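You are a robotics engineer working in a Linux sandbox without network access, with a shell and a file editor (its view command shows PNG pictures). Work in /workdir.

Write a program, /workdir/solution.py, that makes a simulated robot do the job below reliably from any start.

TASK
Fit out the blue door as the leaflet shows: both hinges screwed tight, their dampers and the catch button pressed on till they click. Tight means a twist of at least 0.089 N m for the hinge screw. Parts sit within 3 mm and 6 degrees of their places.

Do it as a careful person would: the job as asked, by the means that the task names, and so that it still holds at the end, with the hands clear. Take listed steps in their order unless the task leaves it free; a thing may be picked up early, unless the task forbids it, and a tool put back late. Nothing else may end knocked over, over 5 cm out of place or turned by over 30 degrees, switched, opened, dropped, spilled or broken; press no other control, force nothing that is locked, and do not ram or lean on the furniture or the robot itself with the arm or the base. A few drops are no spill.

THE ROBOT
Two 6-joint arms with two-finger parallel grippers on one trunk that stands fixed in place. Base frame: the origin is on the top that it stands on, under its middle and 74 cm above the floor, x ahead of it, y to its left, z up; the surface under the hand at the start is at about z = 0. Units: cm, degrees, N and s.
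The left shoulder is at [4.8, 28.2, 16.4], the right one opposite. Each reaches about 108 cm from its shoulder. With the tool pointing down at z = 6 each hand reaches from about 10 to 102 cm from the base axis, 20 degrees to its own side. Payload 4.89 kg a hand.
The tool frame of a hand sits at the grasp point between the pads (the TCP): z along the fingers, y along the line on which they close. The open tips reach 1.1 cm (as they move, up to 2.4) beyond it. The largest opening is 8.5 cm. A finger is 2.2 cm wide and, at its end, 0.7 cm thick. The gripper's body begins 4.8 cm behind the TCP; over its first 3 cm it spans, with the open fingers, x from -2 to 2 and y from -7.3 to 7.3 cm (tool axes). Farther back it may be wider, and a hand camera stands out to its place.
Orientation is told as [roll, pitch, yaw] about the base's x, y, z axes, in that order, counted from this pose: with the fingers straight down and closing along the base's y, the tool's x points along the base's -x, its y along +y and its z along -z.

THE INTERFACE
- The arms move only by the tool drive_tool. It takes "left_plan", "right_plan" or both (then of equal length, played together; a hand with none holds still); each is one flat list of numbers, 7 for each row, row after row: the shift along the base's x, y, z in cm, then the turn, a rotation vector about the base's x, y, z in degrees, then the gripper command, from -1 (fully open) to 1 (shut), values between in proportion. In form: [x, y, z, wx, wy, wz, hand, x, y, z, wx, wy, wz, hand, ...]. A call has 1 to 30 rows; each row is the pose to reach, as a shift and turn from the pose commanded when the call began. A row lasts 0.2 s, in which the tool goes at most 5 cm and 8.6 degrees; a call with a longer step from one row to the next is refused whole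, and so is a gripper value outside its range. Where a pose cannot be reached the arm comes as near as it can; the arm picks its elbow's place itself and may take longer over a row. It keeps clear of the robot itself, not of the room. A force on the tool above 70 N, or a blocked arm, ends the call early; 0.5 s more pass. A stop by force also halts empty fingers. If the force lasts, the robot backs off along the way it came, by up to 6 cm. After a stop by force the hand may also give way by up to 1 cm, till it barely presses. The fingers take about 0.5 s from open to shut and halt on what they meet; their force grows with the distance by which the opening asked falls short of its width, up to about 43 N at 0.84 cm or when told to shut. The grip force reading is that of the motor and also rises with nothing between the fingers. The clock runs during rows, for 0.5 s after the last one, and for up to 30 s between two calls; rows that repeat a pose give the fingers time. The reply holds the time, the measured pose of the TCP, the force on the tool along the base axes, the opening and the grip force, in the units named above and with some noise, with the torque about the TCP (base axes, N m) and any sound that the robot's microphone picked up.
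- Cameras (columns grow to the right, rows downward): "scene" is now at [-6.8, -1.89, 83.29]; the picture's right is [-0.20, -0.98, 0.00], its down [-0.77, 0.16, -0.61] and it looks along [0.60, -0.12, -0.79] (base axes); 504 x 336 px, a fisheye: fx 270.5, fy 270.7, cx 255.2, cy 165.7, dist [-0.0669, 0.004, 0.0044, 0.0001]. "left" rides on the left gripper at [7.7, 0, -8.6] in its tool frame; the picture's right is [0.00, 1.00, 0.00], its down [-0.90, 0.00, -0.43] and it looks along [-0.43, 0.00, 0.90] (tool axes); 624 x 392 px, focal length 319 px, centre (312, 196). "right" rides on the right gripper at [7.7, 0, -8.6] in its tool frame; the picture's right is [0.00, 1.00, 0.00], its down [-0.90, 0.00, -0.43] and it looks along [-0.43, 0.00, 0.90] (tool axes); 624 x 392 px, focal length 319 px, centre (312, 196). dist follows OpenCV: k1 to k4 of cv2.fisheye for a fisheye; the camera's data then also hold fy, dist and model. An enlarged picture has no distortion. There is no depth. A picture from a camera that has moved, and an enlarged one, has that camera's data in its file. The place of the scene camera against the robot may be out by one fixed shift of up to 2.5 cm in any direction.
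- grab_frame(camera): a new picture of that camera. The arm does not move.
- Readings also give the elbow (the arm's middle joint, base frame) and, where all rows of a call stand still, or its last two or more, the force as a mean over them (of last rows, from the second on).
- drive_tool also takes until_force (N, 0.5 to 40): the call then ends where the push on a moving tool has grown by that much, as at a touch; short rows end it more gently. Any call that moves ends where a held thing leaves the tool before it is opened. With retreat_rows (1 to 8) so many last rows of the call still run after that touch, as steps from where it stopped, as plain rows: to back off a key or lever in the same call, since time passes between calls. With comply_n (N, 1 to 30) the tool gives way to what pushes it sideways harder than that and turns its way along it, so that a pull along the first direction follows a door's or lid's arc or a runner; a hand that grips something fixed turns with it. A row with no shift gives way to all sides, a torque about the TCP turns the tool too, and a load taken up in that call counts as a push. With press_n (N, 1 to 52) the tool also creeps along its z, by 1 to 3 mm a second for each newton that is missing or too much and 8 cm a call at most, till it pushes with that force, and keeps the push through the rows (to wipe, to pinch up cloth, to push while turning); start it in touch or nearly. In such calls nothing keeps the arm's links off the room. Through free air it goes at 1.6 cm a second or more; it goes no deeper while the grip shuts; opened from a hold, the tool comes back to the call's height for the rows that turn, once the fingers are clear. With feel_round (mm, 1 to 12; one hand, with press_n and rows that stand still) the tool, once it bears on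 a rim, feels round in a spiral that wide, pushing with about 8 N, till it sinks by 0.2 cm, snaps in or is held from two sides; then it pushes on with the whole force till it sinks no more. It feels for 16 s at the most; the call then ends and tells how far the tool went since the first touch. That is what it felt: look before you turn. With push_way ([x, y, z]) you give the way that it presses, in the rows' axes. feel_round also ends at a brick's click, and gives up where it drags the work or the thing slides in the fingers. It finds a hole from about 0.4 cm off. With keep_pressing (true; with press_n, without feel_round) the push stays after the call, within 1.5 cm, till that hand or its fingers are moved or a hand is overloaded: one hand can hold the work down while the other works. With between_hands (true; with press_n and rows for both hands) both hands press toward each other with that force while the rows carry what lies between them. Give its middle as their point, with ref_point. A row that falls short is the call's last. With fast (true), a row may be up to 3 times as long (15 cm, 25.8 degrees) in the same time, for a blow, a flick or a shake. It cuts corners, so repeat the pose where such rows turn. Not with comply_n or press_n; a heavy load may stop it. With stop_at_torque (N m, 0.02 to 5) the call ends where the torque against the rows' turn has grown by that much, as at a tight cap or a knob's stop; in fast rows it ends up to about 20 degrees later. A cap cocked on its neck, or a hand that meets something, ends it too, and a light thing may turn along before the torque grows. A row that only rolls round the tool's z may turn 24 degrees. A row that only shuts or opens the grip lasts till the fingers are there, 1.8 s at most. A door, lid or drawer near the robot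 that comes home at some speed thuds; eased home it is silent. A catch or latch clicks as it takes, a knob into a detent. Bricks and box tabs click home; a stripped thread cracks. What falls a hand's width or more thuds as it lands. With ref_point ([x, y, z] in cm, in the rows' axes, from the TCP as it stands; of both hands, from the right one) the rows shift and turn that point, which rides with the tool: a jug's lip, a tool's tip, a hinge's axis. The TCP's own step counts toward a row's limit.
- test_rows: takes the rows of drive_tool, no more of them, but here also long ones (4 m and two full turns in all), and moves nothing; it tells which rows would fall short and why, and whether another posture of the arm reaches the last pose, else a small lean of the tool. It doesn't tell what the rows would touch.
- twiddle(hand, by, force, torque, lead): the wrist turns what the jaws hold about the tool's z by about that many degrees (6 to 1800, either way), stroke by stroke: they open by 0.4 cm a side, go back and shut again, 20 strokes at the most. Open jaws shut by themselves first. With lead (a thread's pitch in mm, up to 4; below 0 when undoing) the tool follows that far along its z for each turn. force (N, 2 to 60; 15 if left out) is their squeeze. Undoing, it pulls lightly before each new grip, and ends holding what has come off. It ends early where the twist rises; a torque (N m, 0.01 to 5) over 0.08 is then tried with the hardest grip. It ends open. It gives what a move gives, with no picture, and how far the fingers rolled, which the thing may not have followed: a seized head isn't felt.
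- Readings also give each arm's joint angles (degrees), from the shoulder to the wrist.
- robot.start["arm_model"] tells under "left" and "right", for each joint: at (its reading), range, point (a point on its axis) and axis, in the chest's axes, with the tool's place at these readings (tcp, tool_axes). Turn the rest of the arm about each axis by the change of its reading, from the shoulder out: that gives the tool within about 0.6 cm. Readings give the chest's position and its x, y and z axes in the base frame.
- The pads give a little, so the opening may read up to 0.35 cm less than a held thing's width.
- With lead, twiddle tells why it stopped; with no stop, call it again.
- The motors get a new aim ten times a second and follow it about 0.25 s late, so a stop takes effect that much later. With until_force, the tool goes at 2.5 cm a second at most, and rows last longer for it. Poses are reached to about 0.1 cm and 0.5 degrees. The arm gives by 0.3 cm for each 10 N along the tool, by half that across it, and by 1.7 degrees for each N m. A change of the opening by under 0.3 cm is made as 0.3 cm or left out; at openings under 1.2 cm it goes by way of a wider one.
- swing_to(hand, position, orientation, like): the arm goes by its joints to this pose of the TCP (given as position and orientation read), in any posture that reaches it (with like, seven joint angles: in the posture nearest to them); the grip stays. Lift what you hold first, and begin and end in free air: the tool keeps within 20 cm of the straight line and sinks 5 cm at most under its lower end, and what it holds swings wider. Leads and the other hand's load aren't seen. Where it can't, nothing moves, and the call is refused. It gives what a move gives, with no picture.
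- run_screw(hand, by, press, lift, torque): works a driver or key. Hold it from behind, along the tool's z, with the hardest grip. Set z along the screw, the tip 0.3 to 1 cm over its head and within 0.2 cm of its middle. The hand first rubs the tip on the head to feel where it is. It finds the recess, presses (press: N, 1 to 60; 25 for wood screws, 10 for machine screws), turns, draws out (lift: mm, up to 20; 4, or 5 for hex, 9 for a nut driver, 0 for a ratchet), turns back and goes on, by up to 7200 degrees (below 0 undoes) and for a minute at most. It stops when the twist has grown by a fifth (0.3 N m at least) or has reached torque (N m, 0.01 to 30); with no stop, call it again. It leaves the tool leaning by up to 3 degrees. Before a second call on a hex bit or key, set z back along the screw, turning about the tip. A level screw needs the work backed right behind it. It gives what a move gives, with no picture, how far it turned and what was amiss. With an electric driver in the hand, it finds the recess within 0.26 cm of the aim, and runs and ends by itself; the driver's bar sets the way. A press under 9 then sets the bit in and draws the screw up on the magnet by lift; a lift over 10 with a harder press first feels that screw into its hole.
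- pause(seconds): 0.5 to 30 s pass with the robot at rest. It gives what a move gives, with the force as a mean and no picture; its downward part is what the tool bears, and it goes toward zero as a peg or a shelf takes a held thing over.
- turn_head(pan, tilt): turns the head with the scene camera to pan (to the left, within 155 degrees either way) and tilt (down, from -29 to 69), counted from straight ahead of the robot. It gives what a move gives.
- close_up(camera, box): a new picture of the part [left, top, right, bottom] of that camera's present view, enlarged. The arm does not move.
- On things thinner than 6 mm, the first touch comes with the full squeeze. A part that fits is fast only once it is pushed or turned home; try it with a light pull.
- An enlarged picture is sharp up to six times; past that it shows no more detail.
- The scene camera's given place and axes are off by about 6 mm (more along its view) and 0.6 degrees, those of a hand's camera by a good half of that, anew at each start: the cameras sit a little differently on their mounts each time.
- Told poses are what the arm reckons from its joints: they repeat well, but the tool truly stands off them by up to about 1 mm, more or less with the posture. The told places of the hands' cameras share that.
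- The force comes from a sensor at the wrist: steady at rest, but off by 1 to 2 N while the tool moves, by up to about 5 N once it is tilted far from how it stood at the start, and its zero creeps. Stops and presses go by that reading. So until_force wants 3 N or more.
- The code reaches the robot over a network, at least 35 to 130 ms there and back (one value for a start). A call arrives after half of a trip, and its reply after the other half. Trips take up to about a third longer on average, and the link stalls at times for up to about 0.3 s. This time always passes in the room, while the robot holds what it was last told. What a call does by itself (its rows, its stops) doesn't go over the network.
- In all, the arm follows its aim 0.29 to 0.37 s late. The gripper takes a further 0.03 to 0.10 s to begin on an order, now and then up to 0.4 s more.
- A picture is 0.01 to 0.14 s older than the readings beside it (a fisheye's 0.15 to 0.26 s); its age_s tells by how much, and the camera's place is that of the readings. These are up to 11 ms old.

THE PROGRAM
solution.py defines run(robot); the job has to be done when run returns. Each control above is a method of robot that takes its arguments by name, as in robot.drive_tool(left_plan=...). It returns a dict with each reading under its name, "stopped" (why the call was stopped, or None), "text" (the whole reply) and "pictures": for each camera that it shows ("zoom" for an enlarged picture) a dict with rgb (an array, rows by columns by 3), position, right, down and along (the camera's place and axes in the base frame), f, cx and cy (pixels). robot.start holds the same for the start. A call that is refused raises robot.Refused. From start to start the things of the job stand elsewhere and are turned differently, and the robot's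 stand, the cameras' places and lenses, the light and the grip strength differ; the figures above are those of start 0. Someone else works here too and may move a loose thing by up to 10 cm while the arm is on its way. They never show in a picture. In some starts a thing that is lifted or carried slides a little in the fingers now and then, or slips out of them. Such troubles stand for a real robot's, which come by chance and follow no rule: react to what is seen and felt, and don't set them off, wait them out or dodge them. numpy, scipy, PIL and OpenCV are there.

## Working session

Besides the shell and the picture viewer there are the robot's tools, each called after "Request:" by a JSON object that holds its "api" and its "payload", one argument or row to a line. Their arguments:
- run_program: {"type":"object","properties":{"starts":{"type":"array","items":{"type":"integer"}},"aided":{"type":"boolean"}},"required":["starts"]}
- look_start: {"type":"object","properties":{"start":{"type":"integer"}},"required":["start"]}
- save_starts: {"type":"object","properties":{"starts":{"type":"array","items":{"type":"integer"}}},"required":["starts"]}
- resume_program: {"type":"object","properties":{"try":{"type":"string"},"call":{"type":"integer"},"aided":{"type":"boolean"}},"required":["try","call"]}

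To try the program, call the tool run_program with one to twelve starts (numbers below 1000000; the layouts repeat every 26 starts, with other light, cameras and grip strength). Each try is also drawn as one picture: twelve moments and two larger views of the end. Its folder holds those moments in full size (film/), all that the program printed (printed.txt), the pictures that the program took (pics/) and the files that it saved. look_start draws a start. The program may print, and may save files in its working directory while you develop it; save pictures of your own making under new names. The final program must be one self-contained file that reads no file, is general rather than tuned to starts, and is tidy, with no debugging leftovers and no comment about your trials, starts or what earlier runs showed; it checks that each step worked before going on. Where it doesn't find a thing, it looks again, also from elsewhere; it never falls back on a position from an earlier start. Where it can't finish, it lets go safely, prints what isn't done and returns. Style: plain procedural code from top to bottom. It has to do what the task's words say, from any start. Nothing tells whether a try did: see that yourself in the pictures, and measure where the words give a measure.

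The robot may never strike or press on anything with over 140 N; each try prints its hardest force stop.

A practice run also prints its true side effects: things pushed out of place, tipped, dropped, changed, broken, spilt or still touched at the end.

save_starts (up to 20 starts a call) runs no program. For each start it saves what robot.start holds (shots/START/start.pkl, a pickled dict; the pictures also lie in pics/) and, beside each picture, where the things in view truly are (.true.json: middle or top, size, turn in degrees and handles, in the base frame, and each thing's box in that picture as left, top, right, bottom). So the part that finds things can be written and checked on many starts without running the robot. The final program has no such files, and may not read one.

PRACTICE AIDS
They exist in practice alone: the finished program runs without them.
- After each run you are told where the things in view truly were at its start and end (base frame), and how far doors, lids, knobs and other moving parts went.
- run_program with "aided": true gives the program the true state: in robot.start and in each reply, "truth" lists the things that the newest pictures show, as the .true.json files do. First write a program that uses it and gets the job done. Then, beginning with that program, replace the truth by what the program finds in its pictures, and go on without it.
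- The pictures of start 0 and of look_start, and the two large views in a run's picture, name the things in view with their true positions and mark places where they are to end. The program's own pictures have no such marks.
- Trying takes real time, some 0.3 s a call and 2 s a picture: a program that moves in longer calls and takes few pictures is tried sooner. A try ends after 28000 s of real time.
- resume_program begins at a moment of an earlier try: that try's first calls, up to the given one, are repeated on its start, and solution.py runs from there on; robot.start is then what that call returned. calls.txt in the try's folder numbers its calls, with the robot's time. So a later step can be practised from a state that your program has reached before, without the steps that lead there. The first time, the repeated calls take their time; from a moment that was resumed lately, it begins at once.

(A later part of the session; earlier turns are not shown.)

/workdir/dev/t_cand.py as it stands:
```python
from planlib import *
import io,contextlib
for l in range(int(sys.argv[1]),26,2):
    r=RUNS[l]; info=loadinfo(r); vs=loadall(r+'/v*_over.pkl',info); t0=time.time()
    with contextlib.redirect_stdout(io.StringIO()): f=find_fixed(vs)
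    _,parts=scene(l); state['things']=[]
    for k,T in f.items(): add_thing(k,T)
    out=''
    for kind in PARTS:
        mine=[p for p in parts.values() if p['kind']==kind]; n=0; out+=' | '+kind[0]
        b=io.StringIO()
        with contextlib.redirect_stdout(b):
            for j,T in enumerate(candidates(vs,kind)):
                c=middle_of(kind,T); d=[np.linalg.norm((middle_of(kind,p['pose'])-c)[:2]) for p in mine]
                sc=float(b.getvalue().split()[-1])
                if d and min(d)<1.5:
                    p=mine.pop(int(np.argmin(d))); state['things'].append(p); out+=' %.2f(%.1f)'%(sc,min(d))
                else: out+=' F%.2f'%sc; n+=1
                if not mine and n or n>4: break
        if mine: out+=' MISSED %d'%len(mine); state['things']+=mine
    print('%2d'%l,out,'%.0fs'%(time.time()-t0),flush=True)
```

```bash
cd /workdir
for r in runs/01[4-9]_start1 runs/02[0-2]_start1; do echo "## $r"; head -c 1500 $r/printed.txt | cut -c1-250; done; cat dev/e8.py | cut -c1-200
```

```text
## runs/014_start1
['stopped', 'text', 'clock', 'left_position', 'left_orientation', 'left_contact_force', 'left_mean force', 'left_torque', 'left_width', 'left_finger_force', 'left_joint angles', 'left_elbow', 'right_position', 'right_orientation', 'right_contact_forc
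zero
   [0, 0, 0, 0, 0, 0] err [0. 0. 0.] [0. 0. 0.] 178.3
   [0, 0, 0, 0, 0, 0] err [0. 0. 0.] [0. 0. 0.] 179.4
   [0, 0, 0, 0, 0, 0] err [0. 0. 0.] [0. 0. 0.] 180.5
   [0, 0, 0, 0, 0, 0] err [0. 0. 0.] [0. 0. 0.] 181.5
z
   [0, 0, -0.2, 0, 0, 0] err [ 0.   -0.01 -0.04] [0. 0. 0.] 182.6
   [0, 0, -0.2, 0, 0, 0] err [-0.01  0.01 -0.04] [0. 0. 0.] 183.7
   [0, 0, -0.2, 0, 0, 0] err [ 0.01 -0.01 -0.03] [0. 0. 0.] 184.8
   [0, 0, -0.2, 0, 0, 0] err [ 0.    0.   -0.02] [0. 0. 0.] 185.9
   [0, 0, -0.2, 0, 0, 0] err [ 0.    0.01 -0.02] [0. 0. 0.] 187.0
   [0, 0, -0.2, 0, 0, 0] err [ 0.    0.01 -0.03] [0. 0. 0.] 188.1
x
   [0.05, 0, 0, 0, 0, 0] err [-0.05  0.01 -0.02] [0. 0. 0.] 189.1
   [0.05, 0, 0, 0, 0, 0] err [ 0.01  0.04 -0.03] [0. 0. 0.] 190.2
   [0.05, 0, 0, 0, 0, 0] err [-0.01 -0.05 -0.02] [0. 0. 0.] 191.3
   [0.05, 0, 0, 0, 0, 0] err [ 0.04 -0.01 -0.05] [0. 0. 0.] 192.4
   [0.05, 0, 0, 0, 0, 0] err [-0.02 -0.01 -0.05] [0. 0. 0.] 193.5
   [-0.05, 0, 0, 0, 0, 0] err [ 0.03 -0.01 -0.05] [
## runs/015_start1
Traceback (most recent call last):
  File "solution.py", line 505, in run
    S,sh=locate(h,SCREW,S,1.2,[(0,-20),(80,-25),(-80,-25)],(.3,.3,.3,4,4,.01),[.3,.2,.12,.08,.05]); print(S,sh)
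         ~~~~~~^^^^^^^^^^^^^^^^^^^^^^^^^^^^^^^^^^^^^^^^^^^^^^^^^^^^^^^^^^^^^^^^^^^^^^^^^^^^^^^^^^^
  File "solution.py", line 485, in locate
    if go(hand, viewpoint(hand, P, facing(yaw, pitch), 20, 12), safe=9):
       ~~^^^^^^^^^^^^^^^^^^^^^^^^^^^^^^^^^^^^^^^^^^^^^^^^^^^^^^^^^^^^^^
  File "solution.py", line 453, in go
    return move(hand, T, exact=exact)
  File "solution.py", line 372, in move
    if play(hand, part)["stopped"]:
       ~~~~^^^^^^^^^^^^
  File "solution.py", line 354, in play
    reply = call("drive_tool", **{hand + "_plan": rows(state["aim"][hand], poses, state["opening"][hand])}, **options)
  File "solution.py", line 265, in call
    reply = getattr(state["robot"], name)(**arguments)
Refused: -1.0023529411764707 is not a number from -1 to 1
## runs/016_start1
Traceback (most recent call last):
  File "solution.py", line 505, in run
    S,sh=locate(h,SCREW,S,1.2,[(0,-20),(80,-25),(-80,-25)],(.3,.3,.3,4,4,.01),[.3,.2,.12,.08,.05]); print(S,sh)
         ~~~~~~^^^^^^^^^^^^^^^^^^^^^^^^^^^^^^^^^^^^^^^^^^^^^^^^^^^^^^^^^^^^^^^^^^^^^^^^^^^^^^^^^^^
  File "solution.py", line 486, in locate
    views.append(snap_at(hand, P, radius))
                 ~~~~~~~^^^^^^^^^^^^^^^^^
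  File "solution.py", line 412, in snap_at
    lens = state["robot"].start["pictures"][hand]
           ~~~~~~~~~~~~~~~~~~~~~~~~~~~~~~~~^^^^^^
KeyError: 'right'
## runs/017_start1
[[  1.      0.     -0.009  45.005]
 [  0.      1.      0.016 -32.785]
 [  0.009  -0.016   1.      2.166]
 [  0.      0.      0.      1.   ]] 0.4647900168517285
True True
t=199 p=[45.01, -32.82, 4.7] o=[0.2, 0.1, -0.2] F=[0.73, -0.01, -0.01] T=[-0.1, 0.06, 0.03] w=2.05 g=0.1 stop=None []
t=201 p=[45.01, -32.82, 4.7] o=[0.2, 0.1, -0.2] F=[0.35, -0.13, 0.3] T=[-0.04, 0.11, 0.03] w=0.84 g=45.8 stop=None []
[[ 1.     0.     0.027  0.023]
 [ 0.     1.    -0.031 -0.002]
 [-0.027  0.031  0.999  0.021]
 [ 0.     0.     0.     1.   ]] 0.5500709959529154
[[-1.     0.003 -0.016 -0.023]
 [ 0.003  1.    -0.011  0.024]
 [ 0.016 -0.011 -1.     2.513]
 [ 0.     0.     0.     1.   ]]
True
1.5 [-0.017  0.011  1.466] t=210 p=[45.67, -17.98, 5.77] o=[0.1, -0.3, 90.0] F=[-0.32, -0.23, 0.13] T=[0.08, -0.06, 0.0] w=0.84 g=45.7 stop=None []
1.3 [-0.047  0.011  1.256] t=212 p=[45.64, -17.98, 5.56] o=[0.1, -0.3, 90.0] F=[-0.75, -0.42, 0.41] T=[0.03, 0.01, 0.01] w=0.84 g=45.8 stop=None []
1.2 [-0.047  0.011  1.256] t=213 p=[45.64, -17.98, 5.56] o=[0.1, -0.3, 90.0] F=[-1.27, -0.58, 2.77] T=[0.0, 0.01, 0.01] w=0.84 g=45.9 stop=None []
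1.1 [-0.047  0.011  1.256] t=214 p=[45.64, -17.98, 5.56] o=[0.1, -0.3, 90.0] F=[-1.18, -0.57, 3.27] T=[-0.02, 0.1, 0.01] w=0.84 g=45.8 stop=None []
1.0 [-0.047  0.011  1.256] t=215 p=[45.64, -17.98, 5.56] o=[0.1, -0.3, 90.0] F=[-1.9, -0.73, 5.97] T=[-0.02, 0.09, 0.01] w=0.84 g=46.4 stop=None []
0.9 [-0.047  0.011  1.256] t=217 p=[45.64, -17.98, 5.56] o=[0.1, -0.3, 90.0] F=[-
## runs/018_start1
t=221 p=[45.65, -18.01, 5.55] o=[0.1, -0.3, 90.0] F=[-2.81, -0.96, 8.89] T=[-0.01, 0.05, -0.01] w=0.84 g=45.4 stop=None []
90 t=228 p=[45.66, -18.0, 5.31] o=[0.2, 0.1, -0.1] F=[-0.5, 0.23, 0.53] T=[-0.09, -0.08, 0.01] w=1.48 g=0.2 stop=None ['fingers rolled: 90.0', 'strokes: 2']
[([43.7, -24.2, 1.2], 156.0, 79), ([45.7, -18.0, 2.6], -90.0, 0)]
360 t=256 p=[45.59, -17.96, 5.18] o=[-0.1, 0.3, -0.6] F=[0.88, 0.47, 0.48] T=[-0.05, 0.14, -0.03] w=1.48 g=0.1 stop=None ['fingers rolled: 360.0', 'strokes: 4']
[([43.7, -24.2, 1.2], 156.0, 79), ([45.6, -18.0, 2.4], -89.0, 0)]
720 t=305 p=[45.62, -17.99, 4.77] o=[0.0, 0.9, -0.4] F=[0.01, 0.18, -0.14] T=[-0.07, -0.02, -0.01] w=1.48 g=0.0 stop=None ['fingers rolled: 720.0', 'strokes: 6']
[([43.7, -24.2, 1.2], 156.0, 79), ([45.6, -18.0, 2.0], -89.0, 0)]
## runs/019_start1
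1080 t=374 p=[45.54, -17.99, 4.45] o=[-0.3, 1.4, -10.2] F=[0.04, 0.0, -0.33] T=[-0.03, 0.08, 0.01] w=1.52 g=0.1 stop=the twist at the wrist rose to the torque asked for ['fingers rolled: 959.0', 'strokes: 8', 'stopped: the twist at the wrist rose to 
[([43.7, -24.2, 1.2], 156.0, 79), ([45.6, -18.0, 1.6], 55.0, 0)]
180 t=408 p=[45.57, -18.0, 4.46] o=[-0.3, 1.5, -7.4] F=[0.58, 0.28, 0.04] T=[-0.03, 0.09, 0.03] w=1.44 g=0.1 stop=the twist at the wrist rose to the torque asked for ['fingers rolled: 157.0', 'strokes: 5', 'stopped: the twist at the wrist rose to the
[([43.7, -24.2, 1.2], 156.0, 79), ([45.5, -18.0, 1.6], 57.0, 0)]
180 t=442 p=[45.55, -17.98, 4.45] o=[0.2, 1.4, 15.1] F=[0.16, 0.01, 0.23] T=[-0.02, 0.04, 0.01] w=1.44 g=0.1 stop=the twist at the wrist rose to the torque asked for ['fingers rolled: 140.0', 'strokes: 5', 'stopped: the twist at the wrist rose to the
[([43.7, -24.2, 1.2], 156.0, 79), ([45.5, -18.0, 1.6], 55.0, 0)]
clock: 442.0
left_position: [35.97, 31.96, 29.96]
left_orientation: [-0.1, 0.0, -0.1]
left_contact_force: [0.4, -0.6, -0.1]
left_mean force: [0.46, -0.62, -0.23]
left_torque: [0.09, 0.02, 0.0]
left_width: 3.0
left_finger_force: 0.2
left_joint angles: [-6.6, -28.9, 0.0, 118.1, 89.1, 89.9, -6.8]
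left_elbow: [-14.3, 38.9, 53.6]
right_position: [45.55, -17.98, 4.45]
right_orientation: [0.2, 1.4, 15.1]
right_contact_force: [0.2, 0.1, 0.3]
right_mean force: [0.16, 0.01, 0.23]
right_torque: [-0
## runs/020_start1
t=334 p=[45.57, -18.01, 4.53] o=[-0.4, -0.7, -140.3] F=[0.13, -0.19, -0.01] T=[0.0, 0.0, 0.01] w=1.48 g=0.0 stop=None ['fingers rolled: 500.0', 'strokes: 4']
[([52.8, -19.7, 0.3], -6.0, 79)]
t=344 p=[45.54, -18.02, 4.45] o=[0.1, 0.2, 139.8] F=[0.46, 0.38, 0.23] T=[-0.06, 0.07, -0.01] w=1.48 g=0.1 stop=None []
t=345 p=[45.55, -18.0, 4.49] o=[0.1, 0.2, 139.8] F=[0.74, 0.52, 0.87] T=[-0.1, 0.1, 0.01] w=0.87 g=45.8 stop=None []
134.1 0.0 [1.05 0.22 0.49] 0.87 127.0 [45.5, -18.0, 1.8] []
127.9 0.0 [ 0.75 -0.11  0.21] 0.87 121.0 [45.5, -18.0, 1.8] []
122.0 0.01 [0.17 0.55 0.24] 0.87 115.0 [45.5, -18.0, 1.8] []
116.0 0.03 [0.71 0.2  0.6 ] 0.87 109.0 [45.5, -18.0, 1.8] []
109.8 -0.01 [ 0.5   0.02 -0.21] 0.87 102.0 [45.5, -18.0, 1.8] []
103.9 0.0 [ 0.68 -0.52  0.11] 0.87 96.0 [45.5, -18.0, 1.7] []
98.1 -0.01 [0.26 0.19 0.33] 0.87 91.0 [45.5, -18.0, 1.7] []
91.9 0.01 [0.92 0.13 0.67] 0.87 84.0 [45.5, -18.0, 1.7] []
86.0 0.02 [ 0.94 -0.16  0.2 ] 0.87 78.0 [45.5, -18.0, 1.7] []
80.1 0.01 [ 0.77 -0.09  0.53] 0.87 73.0 [45.5, -18.0, 1.7] []
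73.8 0.01 [ 0.41 -0.51  0.06] 0.87 66.0 [45.5, -18.0, 1.7] []
67.9 0.0 [ 0.51 -0.08  0.22] 0.87 60.0 [45.5, -18.0, 1.7] []
62.0 0.01 [ 0.23 -0.47  0.07] 0.87 54.0 [45.5, -18.0, 1.7] []
56.1 0.0 [ 0.31 -0.7   0.04] 0.87 48.0 [45.5, -18.0, 1.7] []
49.9 0.03 [ 0.83 -0.02 -0.04] 0.87 42.0 [45.5, -18.0, 1.7] []
44.0 0.02 [0.57 0.14 0.85] 0.87 36.0 [45.5, -18.0, 1.7] []
37.8 -0.01 [ 0.97 -0.22  0.5 ] 0.87 30.0 [45.5, -18.0, 1.7] []
31.8 0.01 [ 0.65  0.23 -0.1
## runs/021_start1
t=401 p=[45.48, -18.05, 4.43] o=[0.0, -0.1, -110.1] F=[1.45, -0.33, -0.39] T=[-0.03, 0.25, 0.0] w=0.87 g=46.5 stop=None ['stops so far: 1, the hardest at 70 N']
106 106.0 0.01 [-1.9  -1.26  0.76] 91.0 -91.0 None ['stops so far: 1, the hardest at 70 N']
102 102.2 0.01 [ 0.78  0.25 -0.09] 87.0 -91.0 None ['stops so far: 1, the hardest at 70 N']
98 98.0 0.01 [0.65 0.07 0.82] 83.0 -91.0 None ['stops so far: 1, the hardest at 70 N']
94 93.8 0.01 [ 0.47 -0.12  0.44] 79.0 -91.0 None ['stops so far: 1, the hardest at 70 N']
90 89.9 0.02 [0.16 0.13 0.09] 75.0 -91.0 None ['stops so far: 1, the hardest at 70 N']
86 85.9 0.01 [1.15 0.1  0.53] 71.0 -91.0 None ['stops so far: 1, the hardest at 70 N']
82 81.9 0.0 [ 0.76 -0.2   0.32] 67.0 -91.0 None ['stops so far: 1, the hardest at 70 N']
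78 78.1 0.04 [ 0.82 -0.12 -0.1 ] 63.0 -91.0 None ['stops so far: 1, the hardest at 70 N']
74 74.1 0.05 [0.68 0.36 0.43] 59.0 -91.0 None ['stops so far: 1, the hardest at 70 N']
70 69.9 0.03 [ 1.03  0.21 -0.35] 57.0 -91.0 None ['stops so far: 1, the hardest at 70 N']
66 65.9 0.02 [0.44 0.24 0.55] 57.0 -91.0 None ['stops so far: 1, the hardest at 70 N']
62 61.8 -0.05 [ 0.95 -0.36  0.17] 57.0 -91.0 None ['stops so far: 1, the hardest at 70 N']
58 58.2 0.05 [ 0.46 -0.55  0.19] 57.0 -91.0 None ['stops so far: 1, the hardest at 70 N']
54 54.1 0.02 [0.91 0.2  0.06] 57.0 -91.0 None ['stops so far: 1, the hardest at 70 N']
50 49.9 0.05 [ 0.36 -0.27 -0.28] 57.0 -91.0 None ['stops so far: 1, the hardest at 70 N']
46 
## runs/022_start1
open t=380 p=[45.5, -18.02, 4.46] o=[0.1, -0.1, -10.2] F=[0.57, -0.25, -0.24] T=[0.08, 0.16, 0.0] w=1.33 g=0.1 stop=None []
10 t=382 p=[45.49, -18.02, 4.45] o=[0.1, -0.1, 10.0] F=[0.62, -0.28, -0.44] T=[0.03, 0.08, 0.0] w=1.33 g=0.0 stop=None []
30 t=384 p=[45.58, -18.0, 4.43] o=[0.2, -0.1, 30.2] F=[0.82, -0.3, -0.15] T=[0.08, 0.13, 0.02] w=1.33 g=0.0 stop=None []
50 t=385 p=[45.57, -18.01, 4.43] o=[0.1, -0.1, 49.9] F=[0.73, -0.24, -0.1] T=[0.05, 0.11, 0.0] w=1.33 g=0.0 stop=None []
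140 t=389 p=[45.55, -18.0, 4.45] o=[-0.2, 0.0, 140.2] F=[0.33, 0.07, 0.0] T=[-0.05, 0.06, 0.01] w=1.33 g=0.1 stop=None []
-113.0 t=395 p=[45.55, -18.01, 4.42] o=[-0.2, 0.1, 45.3] F=[1.12, -0.55, -0.46] T=[0.0, 0.01, 0.02] w=0.87 g=46.1 stop=None []
153.0 t=406 p=[45.54, -18.0, 4.42] o=[-0.1, 0.1, 45.1] F=[0.47, -0.69, -0.08] T=[0.05, 0.02, 0.02] w=0.87 g=45.2 stop=None []
60.0 t=418 p=[45.55, -18.02, 4.43] o=[0.0, 0.0, 45.0] F=[0.21, -0.85, -0.15] T=[0.12, 0.0, -0.03] w=0.87 g=45.6 stop=None []
0.04 4 61.0 t=426 p=[45.53, -18.01, 4.47] o=[0.1, 0.0, 139.9] F=[0.4, -1.3, 0.4] T=[0.18, 0.12, -0.02] w=0.87 g=45.9 stop=stopped in row 2 (right hand): the torque grew by the amount asked; the commanded pose is now the measured one ['stopped in row 
0.06 4 62.0 t=432 p=[45.52, -18.02, 4.46] o=[0.1, 0.0, 138.1] F=[0.5, 0.5, -0.5] T=[-0.08, 0.0, -0.01] w=0.87 g=46.0 stop=stopped in row 3 (right hand): the torque 
def run(robot):
    begin0(robot); state['robot']=robot
    h='right'
    def step(d,n=2,**o):
        A=tool(h)
        call('drive_tool',right_plan=[*map(float,d),-1.0]*n,**o)
        B=tool(h); 
        return B
    C=tool(h); print(list(robot.start.keys()))
    def seq(name,ds,n=2,**o):
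        nonlocal C
        print(name)
        for d in ds:
            B=step(d,n,**o); C=pose(turn(d[3:])@C[:3,:3],C[:3,3]+d[:3])
            print('  ',d,'err',(B[:3,3]-C[:3,3]).round(2),turn_vector(B[:3,:3]@C[:3,:3].T).round(1),state['reply']['clock'])
    seq('zero',[[0]*6]*4)
    seq('z',[[0,0,-.2,0,0,0]]*6)
    seq('x',[[.05,0,0,0,0,0]]*5+[[-.05,0,0,0,0,0]]*3)
    seq('long z',[[0,0,-.2,0,0,0]]*4,8)
    seq('until',[[0,0,-.2,0,0,0]]*4,2,until_force=8)
    seq('zero',[[0]*6]*3)
    print(state['reply']['text'])
```

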